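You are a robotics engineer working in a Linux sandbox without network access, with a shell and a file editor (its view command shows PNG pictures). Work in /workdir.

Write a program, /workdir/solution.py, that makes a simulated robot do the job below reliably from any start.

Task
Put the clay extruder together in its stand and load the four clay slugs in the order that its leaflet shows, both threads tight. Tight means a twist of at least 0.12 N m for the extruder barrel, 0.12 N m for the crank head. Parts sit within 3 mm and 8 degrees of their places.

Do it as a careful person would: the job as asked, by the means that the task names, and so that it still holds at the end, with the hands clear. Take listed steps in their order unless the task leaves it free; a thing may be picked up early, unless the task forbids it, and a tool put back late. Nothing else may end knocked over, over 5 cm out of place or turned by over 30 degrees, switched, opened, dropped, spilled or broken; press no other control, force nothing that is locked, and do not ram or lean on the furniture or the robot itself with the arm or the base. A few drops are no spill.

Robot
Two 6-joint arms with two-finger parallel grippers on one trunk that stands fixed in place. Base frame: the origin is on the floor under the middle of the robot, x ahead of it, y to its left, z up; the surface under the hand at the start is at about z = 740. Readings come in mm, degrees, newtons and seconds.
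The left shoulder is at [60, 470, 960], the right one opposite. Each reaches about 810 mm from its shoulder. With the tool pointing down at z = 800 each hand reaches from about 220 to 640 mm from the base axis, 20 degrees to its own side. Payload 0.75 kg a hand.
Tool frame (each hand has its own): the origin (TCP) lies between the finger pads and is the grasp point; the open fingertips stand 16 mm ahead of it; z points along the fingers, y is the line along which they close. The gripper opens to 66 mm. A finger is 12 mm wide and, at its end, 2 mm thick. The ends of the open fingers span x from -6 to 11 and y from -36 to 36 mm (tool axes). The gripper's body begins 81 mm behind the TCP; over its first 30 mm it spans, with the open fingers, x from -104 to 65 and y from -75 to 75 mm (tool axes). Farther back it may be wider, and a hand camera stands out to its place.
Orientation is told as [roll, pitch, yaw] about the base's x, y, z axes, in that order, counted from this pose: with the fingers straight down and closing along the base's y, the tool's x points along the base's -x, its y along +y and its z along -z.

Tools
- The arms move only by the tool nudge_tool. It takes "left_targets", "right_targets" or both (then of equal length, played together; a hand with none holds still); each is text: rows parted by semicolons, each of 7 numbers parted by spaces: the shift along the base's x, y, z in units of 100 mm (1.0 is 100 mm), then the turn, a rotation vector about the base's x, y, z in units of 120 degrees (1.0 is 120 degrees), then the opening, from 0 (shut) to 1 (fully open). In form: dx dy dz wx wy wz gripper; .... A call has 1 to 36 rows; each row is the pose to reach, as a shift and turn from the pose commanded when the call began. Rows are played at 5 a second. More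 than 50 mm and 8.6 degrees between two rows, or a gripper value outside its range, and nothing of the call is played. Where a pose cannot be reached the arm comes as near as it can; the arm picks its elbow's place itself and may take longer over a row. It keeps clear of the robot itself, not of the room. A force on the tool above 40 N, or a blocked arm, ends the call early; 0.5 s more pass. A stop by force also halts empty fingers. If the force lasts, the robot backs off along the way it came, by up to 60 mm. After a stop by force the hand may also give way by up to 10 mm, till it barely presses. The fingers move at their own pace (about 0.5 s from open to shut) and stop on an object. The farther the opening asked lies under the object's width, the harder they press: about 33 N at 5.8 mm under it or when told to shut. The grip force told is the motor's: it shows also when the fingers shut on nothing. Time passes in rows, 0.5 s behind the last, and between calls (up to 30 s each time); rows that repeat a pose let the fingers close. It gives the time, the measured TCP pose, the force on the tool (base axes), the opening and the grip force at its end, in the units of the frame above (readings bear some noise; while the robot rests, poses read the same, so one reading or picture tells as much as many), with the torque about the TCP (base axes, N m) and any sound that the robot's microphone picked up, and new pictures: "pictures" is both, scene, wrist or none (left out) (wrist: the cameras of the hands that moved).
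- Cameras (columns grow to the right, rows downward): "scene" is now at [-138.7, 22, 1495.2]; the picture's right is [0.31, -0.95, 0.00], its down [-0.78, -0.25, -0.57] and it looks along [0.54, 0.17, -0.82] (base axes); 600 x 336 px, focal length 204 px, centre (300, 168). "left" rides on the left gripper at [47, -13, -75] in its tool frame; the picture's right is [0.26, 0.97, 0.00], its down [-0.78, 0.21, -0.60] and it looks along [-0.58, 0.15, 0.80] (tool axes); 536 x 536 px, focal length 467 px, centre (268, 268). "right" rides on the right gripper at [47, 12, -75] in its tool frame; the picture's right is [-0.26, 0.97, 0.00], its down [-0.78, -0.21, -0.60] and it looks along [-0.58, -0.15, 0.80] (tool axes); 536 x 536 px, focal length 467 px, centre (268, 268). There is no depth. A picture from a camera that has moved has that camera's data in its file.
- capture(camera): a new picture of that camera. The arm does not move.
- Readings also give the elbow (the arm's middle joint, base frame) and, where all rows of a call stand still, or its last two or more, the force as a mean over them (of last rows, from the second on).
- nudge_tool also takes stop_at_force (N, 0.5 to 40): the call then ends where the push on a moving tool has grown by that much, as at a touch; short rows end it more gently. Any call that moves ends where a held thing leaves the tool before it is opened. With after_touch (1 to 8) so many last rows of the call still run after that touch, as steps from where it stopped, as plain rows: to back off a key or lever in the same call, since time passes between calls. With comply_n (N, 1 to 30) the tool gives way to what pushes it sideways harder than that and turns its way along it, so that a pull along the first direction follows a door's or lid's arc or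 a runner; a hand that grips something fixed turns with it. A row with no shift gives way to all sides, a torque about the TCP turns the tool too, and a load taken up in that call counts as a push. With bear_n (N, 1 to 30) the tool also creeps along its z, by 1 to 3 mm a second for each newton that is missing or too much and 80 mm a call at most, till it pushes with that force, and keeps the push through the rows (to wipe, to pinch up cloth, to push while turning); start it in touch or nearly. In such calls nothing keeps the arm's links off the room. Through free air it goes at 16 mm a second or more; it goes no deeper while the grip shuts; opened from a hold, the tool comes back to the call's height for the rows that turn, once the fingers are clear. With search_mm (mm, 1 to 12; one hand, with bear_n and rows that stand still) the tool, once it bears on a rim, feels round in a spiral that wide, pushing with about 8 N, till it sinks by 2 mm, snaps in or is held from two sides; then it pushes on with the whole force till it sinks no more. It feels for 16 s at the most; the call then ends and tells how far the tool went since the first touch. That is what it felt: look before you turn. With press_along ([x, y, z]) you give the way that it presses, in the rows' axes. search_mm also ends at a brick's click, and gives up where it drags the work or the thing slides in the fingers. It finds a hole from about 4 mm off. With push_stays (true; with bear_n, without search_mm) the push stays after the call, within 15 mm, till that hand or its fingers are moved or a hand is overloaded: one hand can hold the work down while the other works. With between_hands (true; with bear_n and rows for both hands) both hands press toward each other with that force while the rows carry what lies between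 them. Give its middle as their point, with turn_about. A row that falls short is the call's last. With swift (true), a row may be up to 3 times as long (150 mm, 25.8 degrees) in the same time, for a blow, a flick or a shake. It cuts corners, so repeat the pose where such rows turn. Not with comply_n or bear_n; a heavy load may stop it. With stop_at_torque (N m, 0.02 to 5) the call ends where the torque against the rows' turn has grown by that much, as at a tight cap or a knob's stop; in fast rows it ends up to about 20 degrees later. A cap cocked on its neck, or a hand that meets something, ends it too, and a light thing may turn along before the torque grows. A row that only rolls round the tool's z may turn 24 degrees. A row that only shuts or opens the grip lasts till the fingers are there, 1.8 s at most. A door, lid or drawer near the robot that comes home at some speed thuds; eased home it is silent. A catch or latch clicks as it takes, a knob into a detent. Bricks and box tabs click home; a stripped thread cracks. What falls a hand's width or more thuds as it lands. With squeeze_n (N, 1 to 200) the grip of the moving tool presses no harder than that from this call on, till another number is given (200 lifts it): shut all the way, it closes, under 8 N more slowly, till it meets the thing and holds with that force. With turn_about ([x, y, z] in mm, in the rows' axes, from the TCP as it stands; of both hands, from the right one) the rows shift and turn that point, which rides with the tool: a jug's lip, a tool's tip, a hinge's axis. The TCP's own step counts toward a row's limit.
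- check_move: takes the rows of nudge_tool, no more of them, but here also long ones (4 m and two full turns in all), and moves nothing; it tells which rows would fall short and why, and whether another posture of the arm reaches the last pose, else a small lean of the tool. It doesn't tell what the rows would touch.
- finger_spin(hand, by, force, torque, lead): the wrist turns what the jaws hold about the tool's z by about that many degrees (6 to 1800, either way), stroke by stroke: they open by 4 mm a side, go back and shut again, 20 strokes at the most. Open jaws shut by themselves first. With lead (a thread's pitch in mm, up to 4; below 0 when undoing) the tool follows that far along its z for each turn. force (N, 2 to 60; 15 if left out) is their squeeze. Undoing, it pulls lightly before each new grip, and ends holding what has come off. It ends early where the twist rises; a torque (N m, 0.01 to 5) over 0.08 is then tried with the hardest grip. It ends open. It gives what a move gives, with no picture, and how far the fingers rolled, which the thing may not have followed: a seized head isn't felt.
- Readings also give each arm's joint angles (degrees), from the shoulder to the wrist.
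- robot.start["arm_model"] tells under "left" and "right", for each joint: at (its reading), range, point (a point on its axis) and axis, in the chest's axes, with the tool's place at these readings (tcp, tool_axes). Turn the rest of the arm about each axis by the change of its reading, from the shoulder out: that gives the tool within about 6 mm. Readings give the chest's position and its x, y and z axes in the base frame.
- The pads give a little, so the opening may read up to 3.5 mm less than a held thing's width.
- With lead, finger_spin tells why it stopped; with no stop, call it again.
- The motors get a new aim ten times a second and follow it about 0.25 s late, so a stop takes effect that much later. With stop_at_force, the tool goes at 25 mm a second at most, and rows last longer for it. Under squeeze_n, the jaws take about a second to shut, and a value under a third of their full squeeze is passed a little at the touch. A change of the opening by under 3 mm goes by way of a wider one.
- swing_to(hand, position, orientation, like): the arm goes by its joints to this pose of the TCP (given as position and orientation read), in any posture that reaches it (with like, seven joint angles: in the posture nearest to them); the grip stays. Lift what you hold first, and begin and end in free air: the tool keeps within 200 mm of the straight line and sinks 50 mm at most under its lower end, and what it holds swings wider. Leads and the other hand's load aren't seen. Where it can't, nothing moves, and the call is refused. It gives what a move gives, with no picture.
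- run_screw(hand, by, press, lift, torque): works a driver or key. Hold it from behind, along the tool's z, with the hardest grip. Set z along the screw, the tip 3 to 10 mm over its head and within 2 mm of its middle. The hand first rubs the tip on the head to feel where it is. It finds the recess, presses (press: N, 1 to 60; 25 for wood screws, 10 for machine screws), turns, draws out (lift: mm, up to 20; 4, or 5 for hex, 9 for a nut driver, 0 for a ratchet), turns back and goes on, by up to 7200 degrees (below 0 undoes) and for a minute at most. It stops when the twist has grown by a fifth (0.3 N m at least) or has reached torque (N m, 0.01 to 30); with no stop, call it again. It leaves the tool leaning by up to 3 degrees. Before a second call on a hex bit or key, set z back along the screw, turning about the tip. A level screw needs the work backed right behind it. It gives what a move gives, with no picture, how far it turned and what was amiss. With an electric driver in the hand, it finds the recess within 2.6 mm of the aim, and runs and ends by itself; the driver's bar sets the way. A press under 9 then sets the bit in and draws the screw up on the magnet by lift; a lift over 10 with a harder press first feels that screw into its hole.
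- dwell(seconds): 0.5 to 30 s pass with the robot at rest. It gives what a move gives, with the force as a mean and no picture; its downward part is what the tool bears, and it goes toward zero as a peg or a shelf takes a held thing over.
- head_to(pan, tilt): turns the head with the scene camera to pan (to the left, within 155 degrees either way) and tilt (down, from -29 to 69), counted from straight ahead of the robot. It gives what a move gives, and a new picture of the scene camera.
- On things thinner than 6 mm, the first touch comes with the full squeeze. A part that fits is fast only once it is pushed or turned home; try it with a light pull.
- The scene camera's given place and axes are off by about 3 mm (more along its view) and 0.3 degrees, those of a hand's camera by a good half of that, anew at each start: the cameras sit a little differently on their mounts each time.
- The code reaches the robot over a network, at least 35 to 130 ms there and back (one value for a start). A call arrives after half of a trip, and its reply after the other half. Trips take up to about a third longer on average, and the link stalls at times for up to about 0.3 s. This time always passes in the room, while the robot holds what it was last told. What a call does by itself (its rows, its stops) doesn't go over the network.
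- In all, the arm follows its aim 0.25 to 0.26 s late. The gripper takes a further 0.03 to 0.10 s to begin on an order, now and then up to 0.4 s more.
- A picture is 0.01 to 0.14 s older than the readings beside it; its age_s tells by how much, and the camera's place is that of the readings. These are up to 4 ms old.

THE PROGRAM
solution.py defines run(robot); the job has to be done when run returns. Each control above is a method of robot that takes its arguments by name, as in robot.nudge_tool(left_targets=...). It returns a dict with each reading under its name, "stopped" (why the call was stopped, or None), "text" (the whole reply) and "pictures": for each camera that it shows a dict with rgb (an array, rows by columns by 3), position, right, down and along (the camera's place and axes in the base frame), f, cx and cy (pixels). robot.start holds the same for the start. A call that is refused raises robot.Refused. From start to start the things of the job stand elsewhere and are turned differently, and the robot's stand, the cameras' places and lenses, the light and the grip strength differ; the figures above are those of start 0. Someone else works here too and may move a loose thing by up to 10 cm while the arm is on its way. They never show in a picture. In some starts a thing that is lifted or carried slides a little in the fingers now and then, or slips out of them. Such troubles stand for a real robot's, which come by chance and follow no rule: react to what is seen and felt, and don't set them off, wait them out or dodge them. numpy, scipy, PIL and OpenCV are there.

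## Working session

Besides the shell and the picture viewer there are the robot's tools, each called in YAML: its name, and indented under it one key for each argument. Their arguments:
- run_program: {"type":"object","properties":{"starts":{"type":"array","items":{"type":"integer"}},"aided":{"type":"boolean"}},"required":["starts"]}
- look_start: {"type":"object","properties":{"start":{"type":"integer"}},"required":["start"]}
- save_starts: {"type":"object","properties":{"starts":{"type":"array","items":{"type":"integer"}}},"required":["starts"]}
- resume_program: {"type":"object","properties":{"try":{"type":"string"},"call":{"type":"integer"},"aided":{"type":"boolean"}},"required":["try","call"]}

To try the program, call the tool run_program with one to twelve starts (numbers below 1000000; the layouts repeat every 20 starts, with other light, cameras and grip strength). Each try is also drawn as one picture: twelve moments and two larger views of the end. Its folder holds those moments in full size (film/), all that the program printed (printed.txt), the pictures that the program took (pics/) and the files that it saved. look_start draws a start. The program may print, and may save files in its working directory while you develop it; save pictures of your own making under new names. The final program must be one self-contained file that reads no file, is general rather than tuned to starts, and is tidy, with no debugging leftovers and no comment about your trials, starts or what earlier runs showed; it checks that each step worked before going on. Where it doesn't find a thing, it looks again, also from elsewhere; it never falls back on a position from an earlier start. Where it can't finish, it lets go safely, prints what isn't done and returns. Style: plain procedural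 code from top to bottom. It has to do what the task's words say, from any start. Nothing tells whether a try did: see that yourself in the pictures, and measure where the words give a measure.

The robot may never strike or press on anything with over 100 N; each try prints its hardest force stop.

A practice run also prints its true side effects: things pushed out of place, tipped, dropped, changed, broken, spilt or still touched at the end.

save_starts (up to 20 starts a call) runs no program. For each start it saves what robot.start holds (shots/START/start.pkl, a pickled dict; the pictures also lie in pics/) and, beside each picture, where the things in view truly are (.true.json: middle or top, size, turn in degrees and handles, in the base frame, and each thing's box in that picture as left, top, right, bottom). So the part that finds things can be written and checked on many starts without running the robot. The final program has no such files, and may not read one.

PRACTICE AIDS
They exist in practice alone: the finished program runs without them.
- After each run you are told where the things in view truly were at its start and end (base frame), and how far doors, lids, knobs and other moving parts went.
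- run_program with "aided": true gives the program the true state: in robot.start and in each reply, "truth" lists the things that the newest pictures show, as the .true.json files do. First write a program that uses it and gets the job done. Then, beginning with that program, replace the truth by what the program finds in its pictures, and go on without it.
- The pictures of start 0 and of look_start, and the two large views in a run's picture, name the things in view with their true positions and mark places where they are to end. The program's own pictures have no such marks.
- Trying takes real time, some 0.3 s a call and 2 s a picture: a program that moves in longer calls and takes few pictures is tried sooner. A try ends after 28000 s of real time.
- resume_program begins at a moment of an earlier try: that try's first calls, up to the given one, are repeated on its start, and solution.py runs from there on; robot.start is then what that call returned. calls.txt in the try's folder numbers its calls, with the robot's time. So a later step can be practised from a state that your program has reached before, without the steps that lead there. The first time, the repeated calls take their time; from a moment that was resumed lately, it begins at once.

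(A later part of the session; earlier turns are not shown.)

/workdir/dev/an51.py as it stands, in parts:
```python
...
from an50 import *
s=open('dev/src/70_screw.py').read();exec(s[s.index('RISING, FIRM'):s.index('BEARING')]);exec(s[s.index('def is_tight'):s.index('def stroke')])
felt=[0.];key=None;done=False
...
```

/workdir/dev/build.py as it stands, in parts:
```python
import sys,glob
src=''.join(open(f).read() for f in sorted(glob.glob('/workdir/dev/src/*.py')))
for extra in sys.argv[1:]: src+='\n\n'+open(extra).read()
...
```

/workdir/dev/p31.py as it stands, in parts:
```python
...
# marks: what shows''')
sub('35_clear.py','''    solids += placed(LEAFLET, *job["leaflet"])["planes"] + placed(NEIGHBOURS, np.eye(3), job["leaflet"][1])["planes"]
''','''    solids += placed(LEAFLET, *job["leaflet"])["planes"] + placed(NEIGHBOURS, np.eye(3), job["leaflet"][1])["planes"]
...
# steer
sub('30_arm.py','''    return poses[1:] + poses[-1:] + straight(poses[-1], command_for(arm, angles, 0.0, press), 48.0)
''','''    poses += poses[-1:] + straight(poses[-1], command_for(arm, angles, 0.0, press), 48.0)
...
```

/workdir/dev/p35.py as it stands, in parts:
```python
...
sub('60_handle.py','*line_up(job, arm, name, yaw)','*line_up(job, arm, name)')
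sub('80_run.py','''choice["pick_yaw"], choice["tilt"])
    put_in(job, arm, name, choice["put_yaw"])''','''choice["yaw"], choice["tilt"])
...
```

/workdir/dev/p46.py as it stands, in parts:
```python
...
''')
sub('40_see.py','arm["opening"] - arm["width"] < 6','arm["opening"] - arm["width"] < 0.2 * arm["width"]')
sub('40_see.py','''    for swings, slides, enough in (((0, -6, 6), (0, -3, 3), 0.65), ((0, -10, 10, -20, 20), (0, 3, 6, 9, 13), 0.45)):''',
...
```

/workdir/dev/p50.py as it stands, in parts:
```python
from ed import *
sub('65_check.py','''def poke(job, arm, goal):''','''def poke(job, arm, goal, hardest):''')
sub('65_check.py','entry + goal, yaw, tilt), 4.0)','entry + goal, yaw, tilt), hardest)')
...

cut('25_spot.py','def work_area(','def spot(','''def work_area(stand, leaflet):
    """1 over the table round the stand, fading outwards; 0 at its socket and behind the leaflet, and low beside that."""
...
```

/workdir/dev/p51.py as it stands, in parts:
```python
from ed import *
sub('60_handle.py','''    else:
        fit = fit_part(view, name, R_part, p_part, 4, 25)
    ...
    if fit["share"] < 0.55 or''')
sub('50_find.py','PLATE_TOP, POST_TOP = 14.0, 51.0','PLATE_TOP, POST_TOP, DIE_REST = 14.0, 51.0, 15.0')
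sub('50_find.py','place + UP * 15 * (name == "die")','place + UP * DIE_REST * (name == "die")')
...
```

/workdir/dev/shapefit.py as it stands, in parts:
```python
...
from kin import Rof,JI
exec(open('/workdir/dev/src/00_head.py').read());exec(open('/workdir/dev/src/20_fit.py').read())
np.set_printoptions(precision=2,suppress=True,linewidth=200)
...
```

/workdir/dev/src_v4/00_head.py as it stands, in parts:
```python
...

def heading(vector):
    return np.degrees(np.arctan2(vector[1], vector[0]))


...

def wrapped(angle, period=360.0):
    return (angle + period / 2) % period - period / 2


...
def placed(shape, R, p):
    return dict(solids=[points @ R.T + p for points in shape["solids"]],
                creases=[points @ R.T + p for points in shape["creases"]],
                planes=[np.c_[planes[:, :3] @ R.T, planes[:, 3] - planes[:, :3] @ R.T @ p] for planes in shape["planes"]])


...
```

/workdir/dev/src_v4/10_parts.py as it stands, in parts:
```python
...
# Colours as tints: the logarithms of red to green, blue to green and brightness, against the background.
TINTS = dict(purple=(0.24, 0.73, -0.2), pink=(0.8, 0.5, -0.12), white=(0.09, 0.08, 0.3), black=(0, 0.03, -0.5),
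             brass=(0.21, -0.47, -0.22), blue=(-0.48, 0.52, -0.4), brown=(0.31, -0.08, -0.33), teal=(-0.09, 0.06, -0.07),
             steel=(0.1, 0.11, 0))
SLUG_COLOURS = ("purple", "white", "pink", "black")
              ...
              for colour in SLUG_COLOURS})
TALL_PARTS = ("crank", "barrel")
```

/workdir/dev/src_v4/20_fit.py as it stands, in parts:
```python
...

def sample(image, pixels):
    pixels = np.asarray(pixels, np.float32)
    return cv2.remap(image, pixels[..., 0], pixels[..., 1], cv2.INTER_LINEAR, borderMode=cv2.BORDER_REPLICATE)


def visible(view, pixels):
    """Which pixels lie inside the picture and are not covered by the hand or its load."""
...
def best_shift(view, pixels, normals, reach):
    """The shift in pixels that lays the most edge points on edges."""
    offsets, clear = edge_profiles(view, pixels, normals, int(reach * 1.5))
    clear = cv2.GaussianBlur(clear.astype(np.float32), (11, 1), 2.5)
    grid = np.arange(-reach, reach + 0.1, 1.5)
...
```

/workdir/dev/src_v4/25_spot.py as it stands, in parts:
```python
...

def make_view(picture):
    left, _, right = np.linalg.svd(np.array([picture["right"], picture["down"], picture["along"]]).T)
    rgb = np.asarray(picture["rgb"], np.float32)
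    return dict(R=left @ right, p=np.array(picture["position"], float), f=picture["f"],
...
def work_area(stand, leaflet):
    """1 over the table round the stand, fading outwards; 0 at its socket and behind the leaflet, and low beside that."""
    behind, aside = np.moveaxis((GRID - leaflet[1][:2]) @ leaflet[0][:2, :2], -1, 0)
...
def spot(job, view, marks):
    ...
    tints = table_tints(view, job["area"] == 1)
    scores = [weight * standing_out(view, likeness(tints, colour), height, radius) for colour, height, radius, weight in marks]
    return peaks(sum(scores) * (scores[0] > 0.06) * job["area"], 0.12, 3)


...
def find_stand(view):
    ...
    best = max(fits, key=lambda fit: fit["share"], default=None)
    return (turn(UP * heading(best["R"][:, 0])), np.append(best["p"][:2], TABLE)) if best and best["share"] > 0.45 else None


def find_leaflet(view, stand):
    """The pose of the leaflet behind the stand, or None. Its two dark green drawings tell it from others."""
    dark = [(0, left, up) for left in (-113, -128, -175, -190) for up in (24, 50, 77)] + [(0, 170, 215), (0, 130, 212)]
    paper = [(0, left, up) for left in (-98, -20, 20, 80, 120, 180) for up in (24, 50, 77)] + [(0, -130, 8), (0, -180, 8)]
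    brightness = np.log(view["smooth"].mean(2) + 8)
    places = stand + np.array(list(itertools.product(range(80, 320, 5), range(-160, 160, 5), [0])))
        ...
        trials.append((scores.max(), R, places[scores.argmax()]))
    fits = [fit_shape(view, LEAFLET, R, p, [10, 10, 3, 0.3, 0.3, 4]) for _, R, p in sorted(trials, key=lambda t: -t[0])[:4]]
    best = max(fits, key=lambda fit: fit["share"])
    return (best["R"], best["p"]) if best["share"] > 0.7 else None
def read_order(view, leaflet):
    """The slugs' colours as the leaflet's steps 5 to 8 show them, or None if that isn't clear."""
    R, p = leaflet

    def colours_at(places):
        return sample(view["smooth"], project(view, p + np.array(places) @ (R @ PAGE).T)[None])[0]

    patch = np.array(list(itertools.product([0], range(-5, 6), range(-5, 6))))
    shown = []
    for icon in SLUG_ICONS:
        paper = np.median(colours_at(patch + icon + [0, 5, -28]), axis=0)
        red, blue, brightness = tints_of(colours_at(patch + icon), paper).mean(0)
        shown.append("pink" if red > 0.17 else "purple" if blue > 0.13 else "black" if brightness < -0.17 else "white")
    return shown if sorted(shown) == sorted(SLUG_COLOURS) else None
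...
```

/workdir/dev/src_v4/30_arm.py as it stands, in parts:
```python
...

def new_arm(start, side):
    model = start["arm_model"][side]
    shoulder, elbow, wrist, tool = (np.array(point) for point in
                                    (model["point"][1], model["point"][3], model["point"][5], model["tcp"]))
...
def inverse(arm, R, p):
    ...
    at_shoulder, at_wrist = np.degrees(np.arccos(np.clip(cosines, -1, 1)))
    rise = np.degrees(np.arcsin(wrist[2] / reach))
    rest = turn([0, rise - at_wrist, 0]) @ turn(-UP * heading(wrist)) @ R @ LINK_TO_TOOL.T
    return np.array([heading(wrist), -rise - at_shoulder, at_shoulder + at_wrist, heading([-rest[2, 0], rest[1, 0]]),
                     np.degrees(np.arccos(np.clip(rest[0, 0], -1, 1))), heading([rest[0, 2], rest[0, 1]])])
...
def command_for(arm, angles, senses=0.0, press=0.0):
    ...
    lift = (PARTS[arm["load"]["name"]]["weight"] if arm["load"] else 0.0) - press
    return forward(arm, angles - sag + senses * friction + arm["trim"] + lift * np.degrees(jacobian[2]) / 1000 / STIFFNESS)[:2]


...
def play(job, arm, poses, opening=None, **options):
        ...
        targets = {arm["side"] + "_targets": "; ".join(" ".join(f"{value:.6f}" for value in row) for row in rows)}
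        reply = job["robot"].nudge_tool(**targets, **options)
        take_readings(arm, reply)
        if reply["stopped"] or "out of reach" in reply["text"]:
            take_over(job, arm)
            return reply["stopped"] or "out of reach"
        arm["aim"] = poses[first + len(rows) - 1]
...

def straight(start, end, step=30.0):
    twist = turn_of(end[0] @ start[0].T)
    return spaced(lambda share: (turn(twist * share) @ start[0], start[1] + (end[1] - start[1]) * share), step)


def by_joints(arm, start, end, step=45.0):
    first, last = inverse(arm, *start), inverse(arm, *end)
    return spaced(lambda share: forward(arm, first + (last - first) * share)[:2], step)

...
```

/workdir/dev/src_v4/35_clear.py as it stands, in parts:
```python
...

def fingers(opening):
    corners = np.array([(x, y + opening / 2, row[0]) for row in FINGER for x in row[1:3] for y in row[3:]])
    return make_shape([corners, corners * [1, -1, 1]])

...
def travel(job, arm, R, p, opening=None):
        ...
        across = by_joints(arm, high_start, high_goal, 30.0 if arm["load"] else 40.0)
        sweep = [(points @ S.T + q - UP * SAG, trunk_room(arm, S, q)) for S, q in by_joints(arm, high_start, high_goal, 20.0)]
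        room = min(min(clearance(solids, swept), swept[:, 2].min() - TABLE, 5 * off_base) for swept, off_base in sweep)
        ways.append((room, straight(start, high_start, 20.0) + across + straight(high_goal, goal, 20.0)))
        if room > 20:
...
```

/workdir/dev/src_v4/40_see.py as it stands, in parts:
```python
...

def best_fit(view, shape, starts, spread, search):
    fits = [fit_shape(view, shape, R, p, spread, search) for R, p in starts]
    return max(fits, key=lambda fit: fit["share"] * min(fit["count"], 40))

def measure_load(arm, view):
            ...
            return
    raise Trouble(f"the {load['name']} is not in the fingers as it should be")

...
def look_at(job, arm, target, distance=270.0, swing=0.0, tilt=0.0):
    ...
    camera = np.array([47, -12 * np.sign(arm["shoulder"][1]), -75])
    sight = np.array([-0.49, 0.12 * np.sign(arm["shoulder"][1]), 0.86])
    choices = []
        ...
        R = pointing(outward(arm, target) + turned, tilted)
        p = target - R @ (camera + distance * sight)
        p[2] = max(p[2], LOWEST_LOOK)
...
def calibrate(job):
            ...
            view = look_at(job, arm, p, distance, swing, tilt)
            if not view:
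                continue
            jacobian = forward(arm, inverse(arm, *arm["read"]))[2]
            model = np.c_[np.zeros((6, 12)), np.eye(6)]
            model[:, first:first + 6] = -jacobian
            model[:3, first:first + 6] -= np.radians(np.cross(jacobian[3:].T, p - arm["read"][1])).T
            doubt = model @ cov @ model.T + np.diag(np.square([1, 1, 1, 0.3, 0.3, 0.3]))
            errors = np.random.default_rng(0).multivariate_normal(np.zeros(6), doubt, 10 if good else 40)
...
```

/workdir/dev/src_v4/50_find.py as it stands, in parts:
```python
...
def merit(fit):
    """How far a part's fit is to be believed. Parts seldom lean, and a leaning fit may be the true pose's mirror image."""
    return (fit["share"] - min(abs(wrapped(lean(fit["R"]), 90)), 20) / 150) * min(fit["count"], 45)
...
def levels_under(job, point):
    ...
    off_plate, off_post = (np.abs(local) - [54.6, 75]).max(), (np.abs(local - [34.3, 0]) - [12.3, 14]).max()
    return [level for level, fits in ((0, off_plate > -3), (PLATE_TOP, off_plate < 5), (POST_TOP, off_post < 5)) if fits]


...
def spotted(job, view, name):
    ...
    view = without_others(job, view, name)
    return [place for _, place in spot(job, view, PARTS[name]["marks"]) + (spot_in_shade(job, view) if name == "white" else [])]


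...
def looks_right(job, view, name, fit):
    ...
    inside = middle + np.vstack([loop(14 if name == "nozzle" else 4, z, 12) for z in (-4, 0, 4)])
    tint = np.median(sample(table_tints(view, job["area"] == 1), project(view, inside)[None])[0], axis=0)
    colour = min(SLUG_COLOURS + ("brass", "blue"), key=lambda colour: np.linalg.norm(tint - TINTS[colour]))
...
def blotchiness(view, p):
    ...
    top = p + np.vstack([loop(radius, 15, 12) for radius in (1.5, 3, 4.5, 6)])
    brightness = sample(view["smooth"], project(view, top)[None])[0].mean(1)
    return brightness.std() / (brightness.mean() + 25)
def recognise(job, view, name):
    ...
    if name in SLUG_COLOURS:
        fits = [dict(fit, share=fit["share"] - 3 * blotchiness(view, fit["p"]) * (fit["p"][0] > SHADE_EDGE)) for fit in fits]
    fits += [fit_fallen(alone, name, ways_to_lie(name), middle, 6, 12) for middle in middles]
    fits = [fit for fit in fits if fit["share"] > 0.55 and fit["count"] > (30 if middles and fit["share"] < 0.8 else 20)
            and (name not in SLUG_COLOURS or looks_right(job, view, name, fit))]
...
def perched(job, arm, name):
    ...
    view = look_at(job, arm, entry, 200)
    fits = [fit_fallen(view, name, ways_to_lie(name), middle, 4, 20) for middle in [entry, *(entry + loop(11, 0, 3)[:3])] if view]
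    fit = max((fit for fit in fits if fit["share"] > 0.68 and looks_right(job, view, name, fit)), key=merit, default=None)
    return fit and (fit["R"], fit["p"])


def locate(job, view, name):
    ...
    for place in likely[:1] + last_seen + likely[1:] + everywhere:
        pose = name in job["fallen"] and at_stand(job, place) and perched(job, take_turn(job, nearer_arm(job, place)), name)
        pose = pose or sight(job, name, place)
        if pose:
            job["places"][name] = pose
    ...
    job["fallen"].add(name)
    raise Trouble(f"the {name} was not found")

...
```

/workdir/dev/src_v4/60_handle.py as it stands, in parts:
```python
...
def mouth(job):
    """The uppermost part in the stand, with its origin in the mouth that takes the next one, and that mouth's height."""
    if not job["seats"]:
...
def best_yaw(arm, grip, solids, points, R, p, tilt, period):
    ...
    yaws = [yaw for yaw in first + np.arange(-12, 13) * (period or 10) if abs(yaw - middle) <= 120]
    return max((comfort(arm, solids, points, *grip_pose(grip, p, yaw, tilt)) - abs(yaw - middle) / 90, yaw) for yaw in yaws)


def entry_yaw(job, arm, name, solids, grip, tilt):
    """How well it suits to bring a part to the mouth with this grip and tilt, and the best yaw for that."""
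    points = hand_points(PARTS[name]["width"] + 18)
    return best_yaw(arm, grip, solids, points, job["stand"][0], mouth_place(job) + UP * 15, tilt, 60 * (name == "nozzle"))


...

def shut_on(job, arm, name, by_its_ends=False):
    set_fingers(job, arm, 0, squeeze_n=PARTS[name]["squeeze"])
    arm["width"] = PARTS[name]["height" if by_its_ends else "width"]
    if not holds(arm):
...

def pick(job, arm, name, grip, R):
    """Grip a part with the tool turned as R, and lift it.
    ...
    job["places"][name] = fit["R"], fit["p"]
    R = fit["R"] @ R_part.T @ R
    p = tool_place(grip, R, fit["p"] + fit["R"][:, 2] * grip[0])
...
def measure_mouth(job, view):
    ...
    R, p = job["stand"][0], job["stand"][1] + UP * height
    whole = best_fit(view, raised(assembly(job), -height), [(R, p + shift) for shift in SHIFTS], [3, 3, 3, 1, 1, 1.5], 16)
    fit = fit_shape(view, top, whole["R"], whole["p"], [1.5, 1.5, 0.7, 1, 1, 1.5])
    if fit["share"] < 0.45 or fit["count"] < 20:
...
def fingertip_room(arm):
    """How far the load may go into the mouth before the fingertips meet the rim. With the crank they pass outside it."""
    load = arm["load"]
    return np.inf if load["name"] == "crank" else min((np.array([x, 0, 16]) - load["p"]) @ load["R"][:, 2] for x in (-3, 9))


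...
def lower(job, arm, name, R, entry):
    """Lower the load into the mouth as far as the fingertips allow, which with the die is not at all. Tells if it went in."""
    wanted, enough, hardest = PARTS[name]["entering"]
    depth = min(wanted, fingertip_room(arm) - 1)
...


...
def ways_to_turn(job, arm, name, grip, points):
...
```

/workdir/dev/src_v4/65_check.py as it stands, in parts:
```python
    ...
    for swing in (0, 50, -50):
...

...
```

```bash
cd /workdir/dev; cat > p52.py <<'EOF'
from ed import *
import re,glob
sub('00_head.py','''    return dict(solids=[points @ R.T + p for points in shape["solids"]],
                creases=[points @ R.T + p for points in shape["creases"]],
                planes=[np.c_[planes[:, :3] @ R.T, planes[:, 3] - planes[:, :3] @ R.T @ p] for planes in shape["planes"]])
''','''    """A shape turned by R and then shifted by p."""
    return dict(solids=[points @ R.T + p for points in shape["solids"]],
                creases=[points @ R.T + p for points in shape["creases"]],
                planes=[np.c_[faces[:, :3] @ R.T, faces[:, 3] - faces[:, :3] @ R.T @ p] for faces in shape["planes"]])
''')
sub('00_head.py','''def heading(vector):
''','''def heading(vector):
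    """The angle of a vector's first two coordinates."""
''')
sub('00_head.py','''def wrapped(angle, period=360.0):
''','''def wrapped(angle, period=360.0):
    """The angle less the nearest multiple of the period."""
''')
sub('10_parts.py','''TINTS = dict(purple=(0.24, 0.73, -0.2), pink=(0.8, 0.5, -0.12), white=(0.09, 0.08, 0.3), black=(0, 0.03, -0.5),
             brass=(0.21, -0.47, -0.22), blue=(-0.48, 0.52, -0.4), brown=(0.31, -0.08, -0.33), teal=(-0.09, 0.06, -0.07),
             steel=(0.1, 0.11, 0))''','''TINTS = dict(purple=(0.24, 0.73, -0.2), pink=(0.8, 0.5, -0.12), white=(0.09, 0.08, 0.3), black=(0, 0.03, -0.5),
             brass=(0.21, -0.47, -0.22), blue=(-0.48, 0.52, -0.4), brown=(0.31, -0.08, -0.33),
             teal=(-0.09, 0.06, -0.07), steel=(0.1, 0.11, 0))''')
sub('10_parts.py','''TALL_PARTS = ("crank", "barrel")
''','''TALL_PARTS = ("crank", "barrel")


def called(name):
    """What a part is called in messages."""
    return f"the {name} slug" if name in SLUG_COLOURS else f"the {name}"
''')
sub('20_fit.py','''    offsets, clear = edge_profiles(view, pixels, normals, int(reach * 1.5))
''','''    _, clear = edge_profiles(view, pixels, normals, int(reach * 1.5))
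''')
sub('20_fit.py','''def sample(image, pixels):
''','''def sample(image, pixels):
    """An image's values at a two-dimensional array of pixel coordinates."""
''')
sub('20_fit.py','''def visible(view, pixels):''','''def seen_at(view, image, points):
    """The values that an image of this view has at a list of base-frame points."""
    return sample(image, project(view, points)[None])[0]


def visible(view, pixels):''')
sub('25_spot.py','''def make_view(picture):
''','''def make_view(picture):
    """A picture with its camera's pose and lens, and a mask for what is covered in it."""
''')
sub('25_spot.py','''    """1 over the table round the stand, fading outwards; 0 at its socket and behind the leaflet, and low beside that."""''',
'''    """How likely a part is at each grid cell: 1 round the stand, less far out or beside the leaflet, 0 behind that."""''')
sub('25_spot.py','''    scores = [weight * standing_out(view, likeness(tints, colour), height, radius) for colour, height, radius, weight in marks]
''','''    scores = [weight * standing_out(view, likeness(tints, colour), height, radius)
              for colour, height, radius, weight in marks]
''')
sub('25_spot.py','''    return (turn(UP * heading(best["R"][:, 0])), np.append(best["p"][:2], TABLE)) if best and best["share"] > 0.45 else None
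''','''    if not best or best["share"] <= 0.45:
        return None
    return turn(UP * heading(best["R"][:, 0])), np.append(best["p"][:2], TABLE)
''')
sub('25_spot.py','''    dark = [(0, left, up) for left in (-113, -128, -175, -190) for up in (24, 50, 77)] + [(0, 170, 215), (0, 130, 212)]
    paper = [(0, left, up) for left in (-98, -20, 20, 80, 120, 180) for up in (24, 50, 77)] + [(0, -130, 8), (0, -180, 8)]
''','''    dark = [*itertools.product([0], (-113, -128, -175, -190), (24, 50, 77)), (0, 170, 215), (0, 130, 212)]
    paper = [*itertools.product([0], (-98, -20, 20, 80, 120, 180), (24, 50, 77)), (0, -130, 8), (0, -180, 8)]
''')
sub('25_spot.py','''    fits = [fit_shape(view, LEAFLET, R, p, [10, 10, 3, 0.3, 0.3, 4]) for _, R, p in sorted(trials, key=lambda t: -t[0])[:4]]
''','''    trials.sort(key=lambda trial: -trial[0])
    fits = [fit_shape(view, LEAFLET, R, p, [10, 10, 3, 0.3, 0.3, 4]) for _, R, p in trials[:4]]
''')
sub('25_spot.py','''    R, p = leaflet

    def colours_at(places):
        return sample(view["smooth"], project(view, p + np.array(places) @ (R @ PAGE).T)[None])[0]

    patch = np.array(list(itertools.product([0], range(-5, 6), range(-5, 6))))
    shown = []
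    for icon in SLUG_ICONS:
        paper = np.median(colours_at(patch + icon + [0, 5, -28]), axis=0)
        red, blue, brightness = tints_of(colours_at(patch + icon), paper).mean(0)
''','''    R, p = leaflet
    patch = np.array(list(itertools.product([0], range(-5, 6), range(-5, 6))))
    shown = []
    for icon in SLUG_ICONS:
        slug, paper = (seen_at(view, view["smooth"], p + (patch + icon + shift) @ (R @ PAGE).T)
                       for shift in ([0, 0, 0], [0, 5, -28]))
        red, blue, brightness = tints_of(slug, np.median(paper, axis=0)).mean(0)
''')
sub('30_arm.py','''def new_arm(start, side):
''','''def new_arm(start, side):
    """What is known of an arm: its build, its calibration, its last readings and orders, and its load."""
''')
sub('30_arm.py','''    rise = np.degrees(np.arcsin(wrist[2] / reach))
    rest = turn([0, rise - at_wrist, 0]) @ turn(-UP * heading(wrist)) @ R @ LINK_TO_TOOL.T
    return np.array([heading(wrist), -rise - at_shoulder,''','''    slope = np.degrees(np.arcsin(wrist[2] / reach))
    rest = turn([0, slope - at_wrist, 0]) @ turn(-UP * heading(wrist)) @ R @ LINK_TO_TOOL.T
    return np.array([heading(wrist), -slope - at_shoulder,''')
sub('30_arm.py','''    return forward(arm, angles - sag + senses * friction + arm["trim"] + lift * np.degrees(jacobian[2]) / 1000 / STIFFNESS)[:2]
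''','''    bending = lift * np.degrees(jacobian[2]) / 1000 / STIFFNESS
    return forward(arm, angles - sag + senses * friction + bending + arm["trim"])[:2]
''')
sub('30_arm.py','''        reply = job["robot"].nudge_tool(**targets, **options)
''','''        try:
            reply = job["robot"].nudge_tool(**targets, **options)
        except job["robot"].Refused as refusal:
            return str(refusal)
''')
sub('30_arm.py','''def straight(start, end, step=30.0):
''','''def straight(start, end, step=30.0):
    """The poses of a straight way between two poses."""
''')
sub('30_arm.py','''def by_joints(arm, start, end, step=45.0):
''','''def by_joints(arm, start, end, step=45.0):
    """The poses of a way on which all joints turn evenly."""
''')
sub('35_clear.py','''def fingers(opening):
''','''def fingers(opening):
    """The shape of both fingers, in the tool's frame."""
''')
sub('35_clear.py','''        sweep = [(points @ S.T + q - UP * SAG, trunk_room(arm, S, q)) for S, q in by_joints(arm, high_start, high_goal, 20.0)]
''','''        sweep = [(points @ S.T + q - UP * SAG, trunk_room(arm, S, q))
                 for S, q in by_joints(arm, high_start, high_goal, 20.0)]
''')
sub('40_see.py','''def best_fit(view, shape, starts, spread, search):
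''','''def best_fit(view, shape, starts, spread, search):
    """The best of the fits that begin at these poses."""
''')
sub('40_see.py','''    sight = np.array([-0.49''','''    gaze = np.array([-0.49''')
sub('40_see.py','distance * sight)','distance * gaze)')
sub('50_find.py','''    """How far a part's fit is to be believed. Parts seldom lean, and a leaning fit may be the true pose's mirror image."""''',
'''    """How far a fit is to be believed. Parts seldom lean, and a leaning fit may be the true pose's mirror image."""''')
sub('50_find.py','''    return [level for level, fits in ((0, off_plate > -3), (PLATE_TOP, off_plate < 5), (POST_TOP, off_post < 5)) if fits]
''','''    levels = (0, off_plate > -3), (PLATE_TOP, off_plate < 5), (POST_TOP, off_post < 5)
    return [level for level, is_under in levels if is_under]
''')
sub('50_find.py','''    return [place for _, place in spot(job, view, PARTS[name]["marks"]) + (spot_in_shade(job, view) if name == "white" else [])]
''','''    spots = spot(job, view, PARTS[name]["marks"]) + (spot_in_shade(job, view) if name == "white" else [])
    return [place for _, place in spots]
''')
sub('50_find.py','''sample(table_tints(view, job["area"] == 1), project(view, inside)[None])[0]''','''seen_at(view, table_tints(view, job["area"] == 1), inside)''')
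sub('50_find.py','''sample(view["smooth"], project(view, top)[None])[0].mean(1)''','''seen_at(view, view["smooth"], top).mean(1)''')
sub('50_find.py','''        fits = [dict(fit, share=fit["share"] - 3 * blotchiness(view, fit["p"]) * (fit["p"][0] > SHADE_EDGE)) for fit in fits]
''','''        fits = [dict(fit, share=fit["share"] - 3 * blotchiness(view, fit["p"]) * (fit["p"][0] > SHADE_EDGE))
                for fit in fits]
''')
sub('50_find.py','''    fits = [fit_fallen(view, name, ways_to_lie(name), middle, 4, 20) for middle in [entry, *(entry + loop(11, 0, 3)[:3])] if view]
    fit = max((fit for fit in fits if fit["share"] > 0.68 and looks_right(job, view, name, fit)), key=merit, default=None)
    return fit and (fit["R"], fit["p"])
''','''    if not view:
        return None
    fits = [fit_fallen(view, name, ways_to_lie(name), middle, 4, 20) for middle in [entry, *entry + loop(11, 0, 3)[:3]]]
    fits = [fit for fit in fits if fit["share"] > 0.68 and looks_right(job, view, name, fit)]
    fit = max(fits, key=merit, default=None)
    return fit and (fit["R"], fit["p"])
''')
sub('50_find.py','''        pose = name in job["fallen"] and at_stand(job, place) and perched(job, take_turn(job, nearer_arm(job, place)), name)
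        pose = pose or sight(job, name, place)
''','''        on_mouth = name in job["fallen"] and at_stand(job, place)
        pose = on_mouth and perched(job, take_turn(job, nearer_arm(job, place)), name) or sight(job, name, place)
''')
sub('60_handle.py','''    """The uppermost part in the stand, with its origin in the mouth that takes the next one, and that mouth's height."""''',
'''    """The stand's uppermost part, with its origin in the mouth that takes the next one, and that mouth's height."""''')
sub('60_handle.py','''    return max((comfort(arm, solids, points, *grip_pose(grip, p, yaw, tilt)) - abs(yaw - middle) / 90, yaw) for yaw in yaws)
''','''    return max((comfort(arm, solids, points, *grip_pose(grip, p, yaw, tilt)) - abs(yaw - middle) / 90, yaw)
               for yaw in yaws)
''')
sub('60_handle.py','''    points = hand_points(PARTS[name]["width"] + 18)
    return best_yaw(arm, grip, solids, points, job["stand"][0], mouth_place(job) + UP * 15, tilt, 60 * (name == "nozzle"))
''','''    points, period = hand_points(PARTS[name]["width"] + 18), 60 * (name == "nozzle")
    return best_yaw(arm, grip, solids, points, job["stand"][0], mouth_place(job) + UP * 15, tilt, period)
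''')
sub('60_handle.py','''def shut_on(job, arm, name, by_its_ends=False):
''','''def shut_on(job, arm, name, by_its_ends=False):
    """Shut the fingers on a part, and check that they hold something of its size."""
''')
cut('60_handle.py','def pick(job, arm, name, grip, R):','''    R = fit["R"] @ R_part.T @ R''','''def measure_part(job, arm, name):
    """Fit a part anew from just above its place. A die that was lost may lie on its rest or beside it."""
    (R, p), view = job["places"][name], look(job, arm)
    if name in job["fallen"] and (lean(R) > 2 or at_stand(job, p)):
        fit = fit_fallen(view, name, [R], middle_of(name, R, p), 4, 25)
    else:
        levels = (0, -DIE_REST, DIE_REST) if name == "die" and name in job["fallen"] else (0,)
        fit = max((fit_part(view, name, R, p + UP * level, 4, 25) for level in levels), key=merit)
    if fit["share"] < 0.55 or np.linalg.norm(fit["p"] - p) > 20:
        raise Trouble(f"the {name} is no longer where it was")
    job["places"][name] = fit["R"], fit["p"]
    return fit


def pick(job, arm, name, grip, R):
    """Grip a part with the tool turned as R, and lift it.

    On the stand, the fingertips keep above the mouth. Near the base, the part is drawn out from under its edge.
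    """
    R_part, p_part = job["places"][name]
    travel(job, arm, *over(arm, name, grip, R, tool_place(grip, R, p_part + R_part[:, 2] * grip[0])), FULL_OPENING)
    fit = measure_part(job, arm, name)
''')
sub('60_handle.py','''    whole = best_fit(view, raised(assembly(job), -height), [(R, p + shift) for shift in SHIFTS], [3, 3, 3, 1, 1, 1.5], 16)
''','''    starts = [(R, p + shift) for shift in SHIFTS]
    whole = best_fit(view, raised(assembly(job), -height), starts, [3, 3, 3, 1, 1, 1.5], 16)
''')
sub('60_handle.py','''    """How far the load may go into the mouth before the fingertips meet the rim. With the crank they pass outside it."""
    load = arm["load"]
    return np.inf if load["name"] == "crank" else min((np.array([x, 0, 16]) - load["p"]) @ load["R"][:, 2] for x in (-3, 9))
''','''    """How far the load may go into the mouth before the fingertips meet the rim. With the crank they pass outside."""
    load = arm["load"]
    if load["name"] == "crank":
        return np.inf
    return min((np.array([x, 0, 16]) - load["p"]) @ load["R"][:, 2] for x in (-3, 9))
''')
sub('60_handle.py','''    """Lower the load into the mouth as far as the fingertips allow, which with the die is not at all. Tells if it went in."""
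    wanted, enough, hardest = PARTS[name]["entering"]
    depth = min(wanted, fingertip_room(arm) - 1)
    return not wanted or press_down(job, arm, *holding_pose(arm, R, entry - R[:, 2] * depth), hardest) < max(depth - enough, 1.5)
''','''    """Lower the load into the mouth as far as the fingertips allow (the die not at all). Tells if it went in."""
    wanted, enough, hardest = PARTS[name]["entering"]
    if not wanted:
        return True
    depth = min(wanted, fingertip_room(arm) - 1)
    return press_down(job, arm, *holding_pose(arm, R, entry - R[:, 2] * depth), hardest) < max(depth - enough, 1.5)
''')
sub('60_handle.py','''        worth, R_there = max(((room / 2 - settling(name, wrapped(tilt - lower)) + np.cos(np.radians(lower)), pointing(yaw, lower))
                              for room, yaw, lower in settings if room > 0), key=lambda way: way[0], default=(-np.inf, DOWN))
''','''        endings = [(room / 2 - settling(name, wrapped(tilt - last)) + np.cos(np.radians(last)), pointing(yaw, last))
                   for room, yaw, last in settings if room > 0]
        worth, R_there = max(endings, key=lambda ending: ending[0], default=(-np.inf, DOWN))
''')
sub('65_check.py','''    below = placed(assembly(dict(seats={key: pose for key, pose in job["seats"].items() if key != name})), R.T, -R.T @ p)
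''','''    others = {other: pose for other, pose in job["seats"].items() if other != name}
    below = placed(assembly(dict(seats=others)), R.T, -R.T @ p)
''')
sub('65_check.py','''    wobble = 0.2 if "twist" in part else 2
''','''    wobble = 0.2 if "twist" in part else 2
    spread = [0.2, 0.2, 2, wobble, wobble, 8 if part["period"] else 0]
''')
sub('65_check.py','''starts, [0.2, 0.2, 2, wobble, wobble, 8 if part["period"] else 0], 0)''','''starts, spread, 0)''')
sub('65_check.py','''sample(view["smooth"], project(view, entry + ring - UP * 9)[None])[0].T + 8''','''seen_at(view, view["smooth"], entry + ring - UP * 9).T + 8''')
sub('65_check.py','''    """Whether a loose part lies square in the bore: the die hides all the blue under it, the others show a round rim."""''',
'''    """Whether a loose part lies square in the bore: the die hides all the blue under it, others show a round rim."""''')
sub('65_check.py','''    return max(ring_share(view, loop(PARTS[name]["width"] / 2, -depth) @ R.T + entry) for depth in range(6, 90, 2)) > clear
''','''    rims = [loop(PARTS[name]["width"] / 2, -depth) @ R.T + entry for depth in range(6, 90, 2)]
    return max(ring_share(view, rim) for rim in rims) > clear
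''')
sub('65_check.py','''    """The point, from the mouth's middle, to which the fingertips push a stuck part: for a tilted die, on its high side."""''',
'''    """The point, from the mouth's middle, to which the fingertips push a stuck part: a tilted die on its high side."""''')
cut('65_check.py','def check_inside(job, arm, name):',None,'''def shows_in_bore(job, view, name, entry):
    """Whether the bore has about the colour that it takes on from this part."""
    rings = np.vstack([loop(share * PARTS[name]["width"], -10) for share in (0.325, 0.38, 0.435)])
    bore, plate = (seen_at(view, view["smooth"], points) for points in (entry + rings, job["stand"][1] + loop(45, 14)))
    seen = tints_of(bore, np.median(plate, axis=0)).mean(0)[:2]
    gaps = {other: np.linalg.norm(seen - tint) for other, tint in BORE_TINTS.items()}
    return gaps[name] <= 1.5 * min(gaps.values())


def check_inside(job, arm, name):
    """See from above that a loose part lies square down in the bore, and help it down where it has stuck."""
    for clear in (0.42, 0.33, 0.27, 0.27):
        view = look_down(job, arm, mouth_place(job))
        R, entry = measure_mouth(job, view)
        square = lies_square(view, name, R, entry, clear)
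        if square or not lies_square(view, name, R, entry, 0.27) and lies_on_rim(job, arm, name):
            break
        poke(job, arm, where_to_push(view, name, entry), 8 if name == "die" else 4)
    if not square:
        take_back(job, name)
        raise Trouble(f"the {name} is stuck in the mouth")
    if not shows_in_bore(job, view, name, entry):
        take_back(job, name)
        raise Trouble(f"the {name} doesn't show in the bore")
''')
sub('70_screw.py','''    pried = openings[-1] - min(openings[-4:]) > 0.25 and max(felt[-3:]) > FIRM and sum(twist > RISING for twist in felt[-4:]) > 2
''','''    pried = (openings[-1] - min(openings[-4:]) > 0.25 and max(felt[-3:]) > FIRM
             and sum(twist > RISING for twist in felt[-4:]) > 2)
''')
sub('70_screw.py','''    """Turn the gripped part clockwise by up to this angle, in steps whose twists are added to `felt`. Tells if it got tight.
''','''    """Turn the gripped part clockwise by up to this angle, adding each step's twist to `felt`. Tells if it got tight.
''')
sub('70_screw.py','''        travel(job, arm, *over(arm, name, part["twist"], *grip_pose(part["twist"], foot, first_yaw(name, R, yaws), tilt)),
               FULL_OPENING)
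''','''        gripping = grip_pose(part["twist"], foot, first_yaw(name, R, yaws), tilt)
        travel(job, arm, *over(arm, name, part["twist"], *gripping), FULL_OPENING)
''')
sub('80_run.py','''    """Note that the load has left the fingers. Over the mouth it may have dropped in, which the step's check will show."""''',
'''    """Note that the load has left the fingers. Over the mouth it may have dropped in, which the step's check shows."""''')
sub('80_run.py','''            print(f"{name}: {trouble}")
''','''            print(f"Trouble with {called(name)}: {trouble}")
''')
sub('80_run.py','''def run(robot):
''','''def run(robot):
    """Do the leaflet's steps in their order, then take both hands clear."""
''')
sub('80_run.py','''Not done: {', '.join(to_do)}.")''','''Not done: {', '.join(map(called, to_do))}.")''')
for f in glob.glob('/workdir/dev/src/*.py'):
    s=open(f).read()
    s2=s.replace('''the {name} slug" if name in SLUG_COLOURS else f"the {name}"''','@@KEEP@@')
    s2=s2.replace('the {name}','{called(name)}').replace("the {load['name']}","{called(load['name'])}")
    s2=s2.replace('@@KEEP@@','''the {name} slug" if name in SLUG_COLOURS else f"the {name}"''')
    if s2!=s: open(f,'w').write(s2)
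EOF
python3 p52.py; cd ..; awk 'length>120{print FILENAME": "FNR": "length}' dev/src/*.py; grep -n "called" dev/src/*.py | cut -c1-150; python3 dev/build.py
```

```text
dev/src/10_parts.py:64:def called(name):
dev/src/10_parts.py:65:    """What a part is called in messages."""
dev/src/40_see.py:51:    raise Trouble(f"{called(load['name'])} is not in the fingers as it should be")
dev/src/50_find.py:215:    raise Trouble(f"{called(name)} was not found")
dev/src/60_handle.py:97:        raise Trouble(f"the fingers did not close on {called(name)}")
dev/src/60_handle.py:109:        raise Trouble(f"{called(name)} is no longer where it was")
dev/src/60_handle.py:209:        raise Trouble(f"{called(name)} has swung in the fingers, too far to be put in")
dev/src/60_handle.py:247:        raise Trouble(f"{called(name)} did not go in")
dev/src/60_handle.py:318:        raise Trouble(f"{called(name)} lies where no hand can grip it")
dev/src/65_check.py:40:    raise Trouble(f"{called(name)} doesn't show in the stand")
dev/src/65_check.py:124:        raise Trouble(f"{called(name)} is stuck in the mouth")
dev/src/65_check.py:127:        raise Trouble(f"{called(name)} doesn't show in the bore")
dev/src/70_screw.py:106:                raise Trouble(f"{called(name)} is hard to turn before it is down")
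dev/src/70_screw.py:108:    raise Trouble(f"{called(name)} does not get tight")
dev/src/80_run.py:38:    raise Trouble(f"{called(name)} does not stay upright")
dev/src/80_run.py:64:            print(f"Trouble with {called(name)}: {trouble}")
dev/src/80_run.py:66:    raise Trouble(f"{called(name)} could not be put in its place")
dev/src/80_run.py:85:        print(f"Stopped, because {trouble}. Not done: {', '.join(map(called, to_do))}.")
1793 lines
```

```bash
cd /workdir; python3 dev/build.py dev/dbg.py dev/e1.py; cat > dev/sum.py <<'EOF'
import sys,glob,re
for d in sorted(sum([glob.glob('/workdir/runs/%s*'%a) for a in sys.argv[1:]],[])):
    out=[];last=None;ns=0
    for l in open(d+'/log.txt'):
        w=l.split()
        if len(w)<3: continue
        if w[2]=='twists': last=w[3:];ns+=1
        elif w[2]=='measure_seat' and last: out.append('[%d strokes %s | %s]'%(ns,' '.join(last[-6:]),w[-2]));last=None;ns=0
        elif w[2]=='poke': out.append('poke@'+w[0])
        elif w[2]=='PRINT' and 'put together' not in l: out.append('!%s@%s'%(' '.join(w[3:])[:70],w[0]))
        elif w[2]=='STOP': out.append('STOP@'+w[0])
        elif w[2]=='turn_over': out.append('turn_over@'+w[0])
    print(d.split('/')[-1],' '.join(out))
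EOF
python3 dev/sum.py 040
```

```text
1946 lines
040_start241 STOP@70 !die: the right arm was stopped: stopped in row 18 (right hand): the he@71 !die: the die doesn't show in the bore@76 [4 strokes 24 18 26 23 37 32 | 0.43] poke@395 poke@442 [8 strokes 23 19 22 19 34 31 | 0.23]
040_start243 [9 strokes 24 18 19 17 38 38 | 1.06] [15 strokes 28 24 | -0.33]
040_start244 [4 strokes 25 25 29 27 29 30 | 0.39] [7 strokes 29 28 29 28 34 33 | 0.28]
040_start246 [8 strokes 23 20 16 16 42 36 | 1.13] [14 strokes 30 25 35 32 | -0.88]
040_start248 [5 strokes 25 23 27 23 42 39 | 0.42] [7 strokes 23 24 18 17 26 25 | -0.12]
040_start250 [5 strokes 22 20 29 19 47 42 | 0.79] !pink: the pink is no longer where it was@355 [7 strokes 14 10 28 22 31 30 | -0.06]
040_start251 [4 strokes 26 26 32 28 32 27 | 0.40] [6 strokes 28 26 27 25 27 25 | 0.60]
040_start253 [4 strokes 27 27 29 28 36 33 | 0.83] [7 strokes 32 24 32 28 34 33 | 0.85]
040_start255 [4 strokes 24 22 34 28 29 29 | -0.47] [7 strokes 29 26 31 26 32 32 | 0.20]
040_start256 [4 strokes 25 24 22 21 42 37 | 0.58] [7 strokes 22 21 31 27 35 30 | 0.32]
040_start257 [4 strokes 15 10 25 23 37 34 | 0.19] [10 strokes 23 23 29 27 | -0.17]
040_start259 [4 strokes 26 20 29 25 29 22 | 0.74] [7 strokes 25 24 34 29 30 25 | 0.74]
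```

run_program:
  starts: [260,262,265,267,269,272,274,278,283,295,291,286]

```text
start 260: the program ran to its end; ended at 1213 s after 628 calls; force stops 0; side effects: none; picture: runs/041_start260/film.png
truly, at the start (base frame, mm): extruder nozzle middle [539.0, 13.0, 749.0], turned 169.0 degrees; die disc middle [497.0, -235.0, 757.0], turned -88.0 degrees; purple clay slug middle [379.0, -153.0, 747.0], turned -7.0 degrees; white clay slug middle [370.0, 121.0, 747.0], turned -46.0 degrees; pink clay slug middle [255.0, -65.0, 747.0], turned 174.0 degrees; black clay slug middle [413.0, 156.0, 747.0], turned -100.0 degrees; brass piston middle [269.0, 81.0, 748.0], turned -111.0 degrees; extruder barrel middle [552.0, -161.0, 783.0], turned -97.0 degrees; crank head middle [485.0, 136.0, 779.0], turned 54.0 degrees; extruder stand middle [425.0, -15.0, 765.0], turned -90.0 degrees; die rest middle [497.0, -235.0, 747.0], turned -88.0 degrees; round yellow stone middle [430.0, -335.0, 745.0], turned -105.0 degrees; label middle [393.0, 323.0, 802.0], turned -90.0 degrees; purple teardrop stone middle [398.0, -384.0, 745.0], turned -115.0 degrees; small daisy stone middle [330.0, -382.0, 745.0], turned -70.0 degrees; extruder leaflet middle [696.0, 1.0, 873.0], turned -93.0 degrees
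truly, at the end (base frame, mm): extruder nozzle middle [425.0, -15.0, 791.0], turned -152.0 degrees; brass piston middle [424.0, -16.0, 858.0], turned -152.0 degrees; extruder barrel middle [425.0, -15.0, 833.0], turned -20.0 degrees; crank head middle [425.0, -15.0, 904.0], turned 36.0 degrees; label middle [393.0, 323.0, 802.0], turned -90.0 degrees; pink mailer right outer wall middle [343.0, 475.0, 741.0], turned to -0.0 degrees (shut 90.0, open 0.0); pink mailer right wall top middle [343.0, 444.0, 741.0], turned to -0.0 degrees (shut 90.0, open 0.0); brass necklace middle [394.0, -540.0, 753.0], turned -90.0 degrees; pink mailer right inner wall middle [343.0, 413.0, 741.0], turned to -0.0 degrees (shut 90.0, open 0.0); pink mailer right front ear middle [265.0, 484.0, 741.0], turned to -0.0 degrees (shut 90.0, open 0.0); small daisy stone middle [330.0, -382.0, 745.0], turned -70.0 degrees; setting pad middle [395.0, -540.0, 745.0], turned -90.0 degrees; pink mailer right back ear middle [421.0, 484.0, 741.0], turned to 0.0 degrees (shut 90.0, open 0.0); purple teardrop stone middle [398.0, -384.0, 745.0], turned -115.0 degrees; label stand middle [395.0, 323.0, 771.0], turned -90.0 degrees; pink mailer middle [343.0, 585.0, 741.0], turned -90.0 degrees
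truly, parts that move: pink mailer right outer wall turns from 90 (shut) to 0 (open) degrees: -0 at the start, -0 to -0 on the way, -0 at the end; pink mailer right wall top turns from 90 (shut) to 0 (open) degrees: -0 at the start, -0 to -0 on the way, -0 at the end; pink mailer right inner wall turns from 90 (shut) to 0 (open) degrees: -0 at the start, -0 to -0 on the way, -0 at the end; pink mailer right front ear turns from 90 (shut) to 0 (open) degrees: -0 at the start, -0 to -0 on the way, -0 at the end; pink mailer right back ear turns from 90 (shut) to 0 (open) degrees: 0 at the start, 0 to 0 on the way, 0 at the end; pink mailer front wall turns from 90 (shut) to 0 (open) degrees: 0 at the start, 0 to 0 on the way, 0 at the end; pink mailer back wall turns from 90 (shut) to 0 (open) degrees: -0 at the start, -0 to -0 on the way, -0 at the end; pink mailer right lid wing turns from 90 (shut) to 0 (open) degrees: 0 at the start, 0 to 0 on the way, 0 at the end
Trouble with the nozzle: the nozzle is no longer where it was
The extruder is put together and loaded, and both threads are tight.

start 262: the program ran to its end; ended at 1143 s after 600 calls; force stops 0; side effects: none; picture: runs/041_start262/film.png
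truly, at the start (base frame, mm): extruder nozzle middle [534.0, 231.0, 749.0], turned -48.0 degrees; die disc middle [573.0, -113.0, 757.0], turned -110.0 degrees; purple clay slug middle [424.0, 252.0, 747.0], turned -28.0 degrees; white clay slug middle [453.0, 204.0, 747.0], turned -113.0 degrees; pink clay slug middle [302.0, 240.0, 747.0], turned -122.0 degrees; black clay slug middle [385.0, 292.0, 747.0], turned 3.0 degrees; brass piston middle [413.0, -71.0, 748.0], turned 168.0 degrees; extruder barrel middle [351.0, -195.0, 783.0], turned 142.0 degrees; crank head middle [350.0, 110.0, 779.0], turned -121.0 degrees; label middle [443.0, 423.0, 802.0], turned -90.0 degrees; extruder stand middle [475.0, 85.0, 765.0], turned -90.0 degrees; label stand middle [445.0, 423.0, 771.0], turned -90.0 degrees; oval teal stone middle [415.0, -235.0, 745.0], turned -90.0 degrees; die rest middle [573.0, -113.0, 747.0], turned -110.0 degrees; small daisy stone middle [380.0, -282.0, 745.0], turned -70.0 degrees; pink mailer right inner wall middle [393.0, 513.0, 741.0], turned to -0.0 degrees (shut 90.0, open 0.0)
truly, at the end (base frame, mm): extruder nozzle middle [475.0, 85.0, 791.0], turned -33.0 degrees; extruder barrel middle [475.0, 85.0, 833.0], turned 99.0 degrees; crank head middle [475.0, 85.0, 904.0], turned -134.0 degrees; label middle [443.0, 423.0, 802.0], turned -90.0 degrees; label stand middle [445.0, 423.0, 771.0], turned -90.0 degrees; pink mailer right inner wall middle [393.0, 513.0, 741.0], turned to -0.0 degrees (shut 90.0, open 0.0); brass necklace middle [444.0, -440.0, 753.0], turned -90.0 degrees; setting pad middle [445.0, -440.0, 745.0], turned -90.0 degrees; pink mailer right front ear middle [315.0, 584.0, 741.0], turned to -0.0 degrees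 (shut 90.0, open 0.0); pink mailer right outer wall middle [393.0, 575.0, 741.0], turned to -0.0 degrees (shut 90.0, open 0.0); pink mailer right back ear middle [471.0, 584.0, 741.0], turned to 0.0 degrees (shut 90.0, open 0.0); small daisy stone middle [380.0, -282.0, 745.0], turned -70.0 degrees; purple teardrop stone middle [448.0, -284.0, 745.0], turned -115.0 degrees; pink mailer front wall middle [314.0, 685.0, 741.0], turned to 0.0 degrees (shut 90.0, open 0.0); pink mailer middle [393.0, 685.0, 741.0], turned -90.0 degrees; pink mailer right lid wing middle [553.0, 591.0, 741.0], turned to 0.0 degrees (shut 90.0, open 0.0)
truly, parts that move: pink mailer right inner wall turns from 90 (shut) to 0 (open) degrees: -0 at the start, -0 to -0 on the way, -0 at the end; pink mailer right wall top turns from 90 (shut) to 0 (open) degrees: -0 at the start, -0 to -0 on the way, -0 at the end; pink mailer right front ear turns from 90 (shut) to 0 (open) degrees: -0 at the start, -0 to -0 on the way, -0 at the end; pink mailer right outer wall turns from 90 (shut) to 0 (open) degrees: -0 at the start, -0 to -0 on the way, -0 at the end; pink mailer right back ear turns from 90 (shut) to 0 (open) degrees: 0 at the start, 0 to 0 on the way, 0 at the end; pink mailer front wall turns from 90 (shut) to 0 (open) degrees: 0 at the start, 0 to 0 on the way, 0 at the end; pink mailer right lid wing turns from 90 (shut) to 0 (open) degrees: 0 at the start, 0 to 0 on the way, 0 at the end
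The extruder is put together and loaded, and both threads are tight.

start 265: the program ran to its end; ended at 1135 s after 608 calls; force stops 0; side effects: none; picture: runs/041_start265/film.png
truly, at the start (base frame, mm): extruder nozzle middle [531.0, 5.0, 749.0], turned 164.0 degrees; die disc middle [336.0, -91.0, 757.0], turned -115.0 degrees; purple clay slug middle [490.0, 170.0, 747.0], turned 75.0 degrees; white clay slug middle [405.0, -122.0, 747.0], turned 29.0 degrees; brass piston middle [518.0, 70.0, 748.0], turned -103.0 degrees; extruder barrel middle [238.0, 74.0, 783.0], turned 2.0 degrees; crank head middle [498.0, -181.0, 779.0], turned 146.0 degrees; die rest middle [336.0, -91.0, 747.0], turned -115.0 degrees; oval teal stone middle [365.0, -285.0, 745.0], turned -90.0 degrees; extruder stand middle [425.0, 35.0, 765.0], turned -90.0 degrees; round yellow stone middle [430.0, -285.0, 745.0], turned -105.0 degrees; small daisy stone middle [330.0, -332.0, 745.0], turned -70.0 degrees; purple teardrop stone middle [398.0, -334.0, 745.0], turned -115.0 degrees; label middle [393.0, 373.0, 802.0], turned -90.0 degrees; label stand middle [395.0, 373.0, 771.0], turned -90.0 degrees; extruder leaflet middle [675.0, -41.0, 873.0], turned -91.0 degrees
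truly, at the end (base frame, mm): extruder nozzle middle [425.0, 35.0, 791.0], turned 148.0 degrees; extruder barrel middle [425.0, 35.0, 833.0], turned 126.0 degrees; crank head middle [425.0, 35.0, 904.0], turned 142.0 degrees; label middle [393.0, 373.0, 802.0], turned -90.0 degrees; brass necklace middle [394.0, -490.0, 753.0], turned -90.0 degrees; pink mailer right inner wall middle [343.0, 463.0, 741.0], turned to -0.0 degrees (shut 90.0, open 0.0); label stand middle [395.0, 373.0, 771.0], turned -90.0 degrees; pink mailer right outer wall middle [343.0, 525.0, 741.0], turned to -0.0 degrees (shut 90.0, open 0.0); setting pad middle [395.0, -490.0, 745.0], turned -90.0 degrees; pink mailer right front ear middle [265.0, 534.0, 741.0], turned to -0.0 degrees (shut 90.0, open 0.0); pink mailer right back ear middle [421.0, 534.0, 741.0], turned to 0.0 degrees (shut 90.0, open 0.0); small daisy stone middle [330.0, -332.0, 745.0], turned -70.0 degrees; purple teardrop stone middle [398.0, -334.0, 745.0], turned -115.0 degrees; pink mailer middle [343.0, 635.0, 741.0], turned -90.0 degrees; pink mailer front wall middle [264.0, 635.0, 741.0], turned to 0.0 degrees (shut 90.0, open 0.0); pink mailer right lid wing middle [503.0, 541.0, 741.0], turned to 0.0 degrees (shut 90.0, open 0.0)
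truly, parts that move: pink mailer right inner wall turns from 90 (shut) to 0 (open) degrees: -0 at the start, -0 to -0 on the way, -0 at the end; pink mailer right outer wall turns from 90 (shut) to 0 (open) degrees: -0 at the start, -0 to -0 on the way, -0 at the end; pink mailer right front ear turns from 90 (shut) to 0 (open) degrees: -0 at the start, -0 to -0 on the way, -0 at the end; pink mailer right back ear turns from 90 (shut) to 0 (open) degrees: 0 at the start, 0 to 0 on the way, 0 at the end; pink mailer right wall top turns from 90 (shut) to 0 (open) degrees: -0 at the start, -0 to -0 on the way, -0 at the end; pink mailer front wall turns from 90 (shut) to 0 (open) degrees: 0 at the start, 0 to 0 on the way, 0 at the end; pink mailer right lid wing turns from 90 (shut) to 0 (open) degrees: 0 at the start, 0 to 0 on the way, 0 at the end; pink mailer back wall turns from 90 (shut) to 0 (open) degrees: -0 at the start, -0 to -0 on the way, -0 at the end
The extruder is put together and loaded, and both threads are tight.

start 267: the program ran to its end; ended at 1082 s after 578 calls; force stops 0; side effects: none; picture: runs/041_start267/film.png
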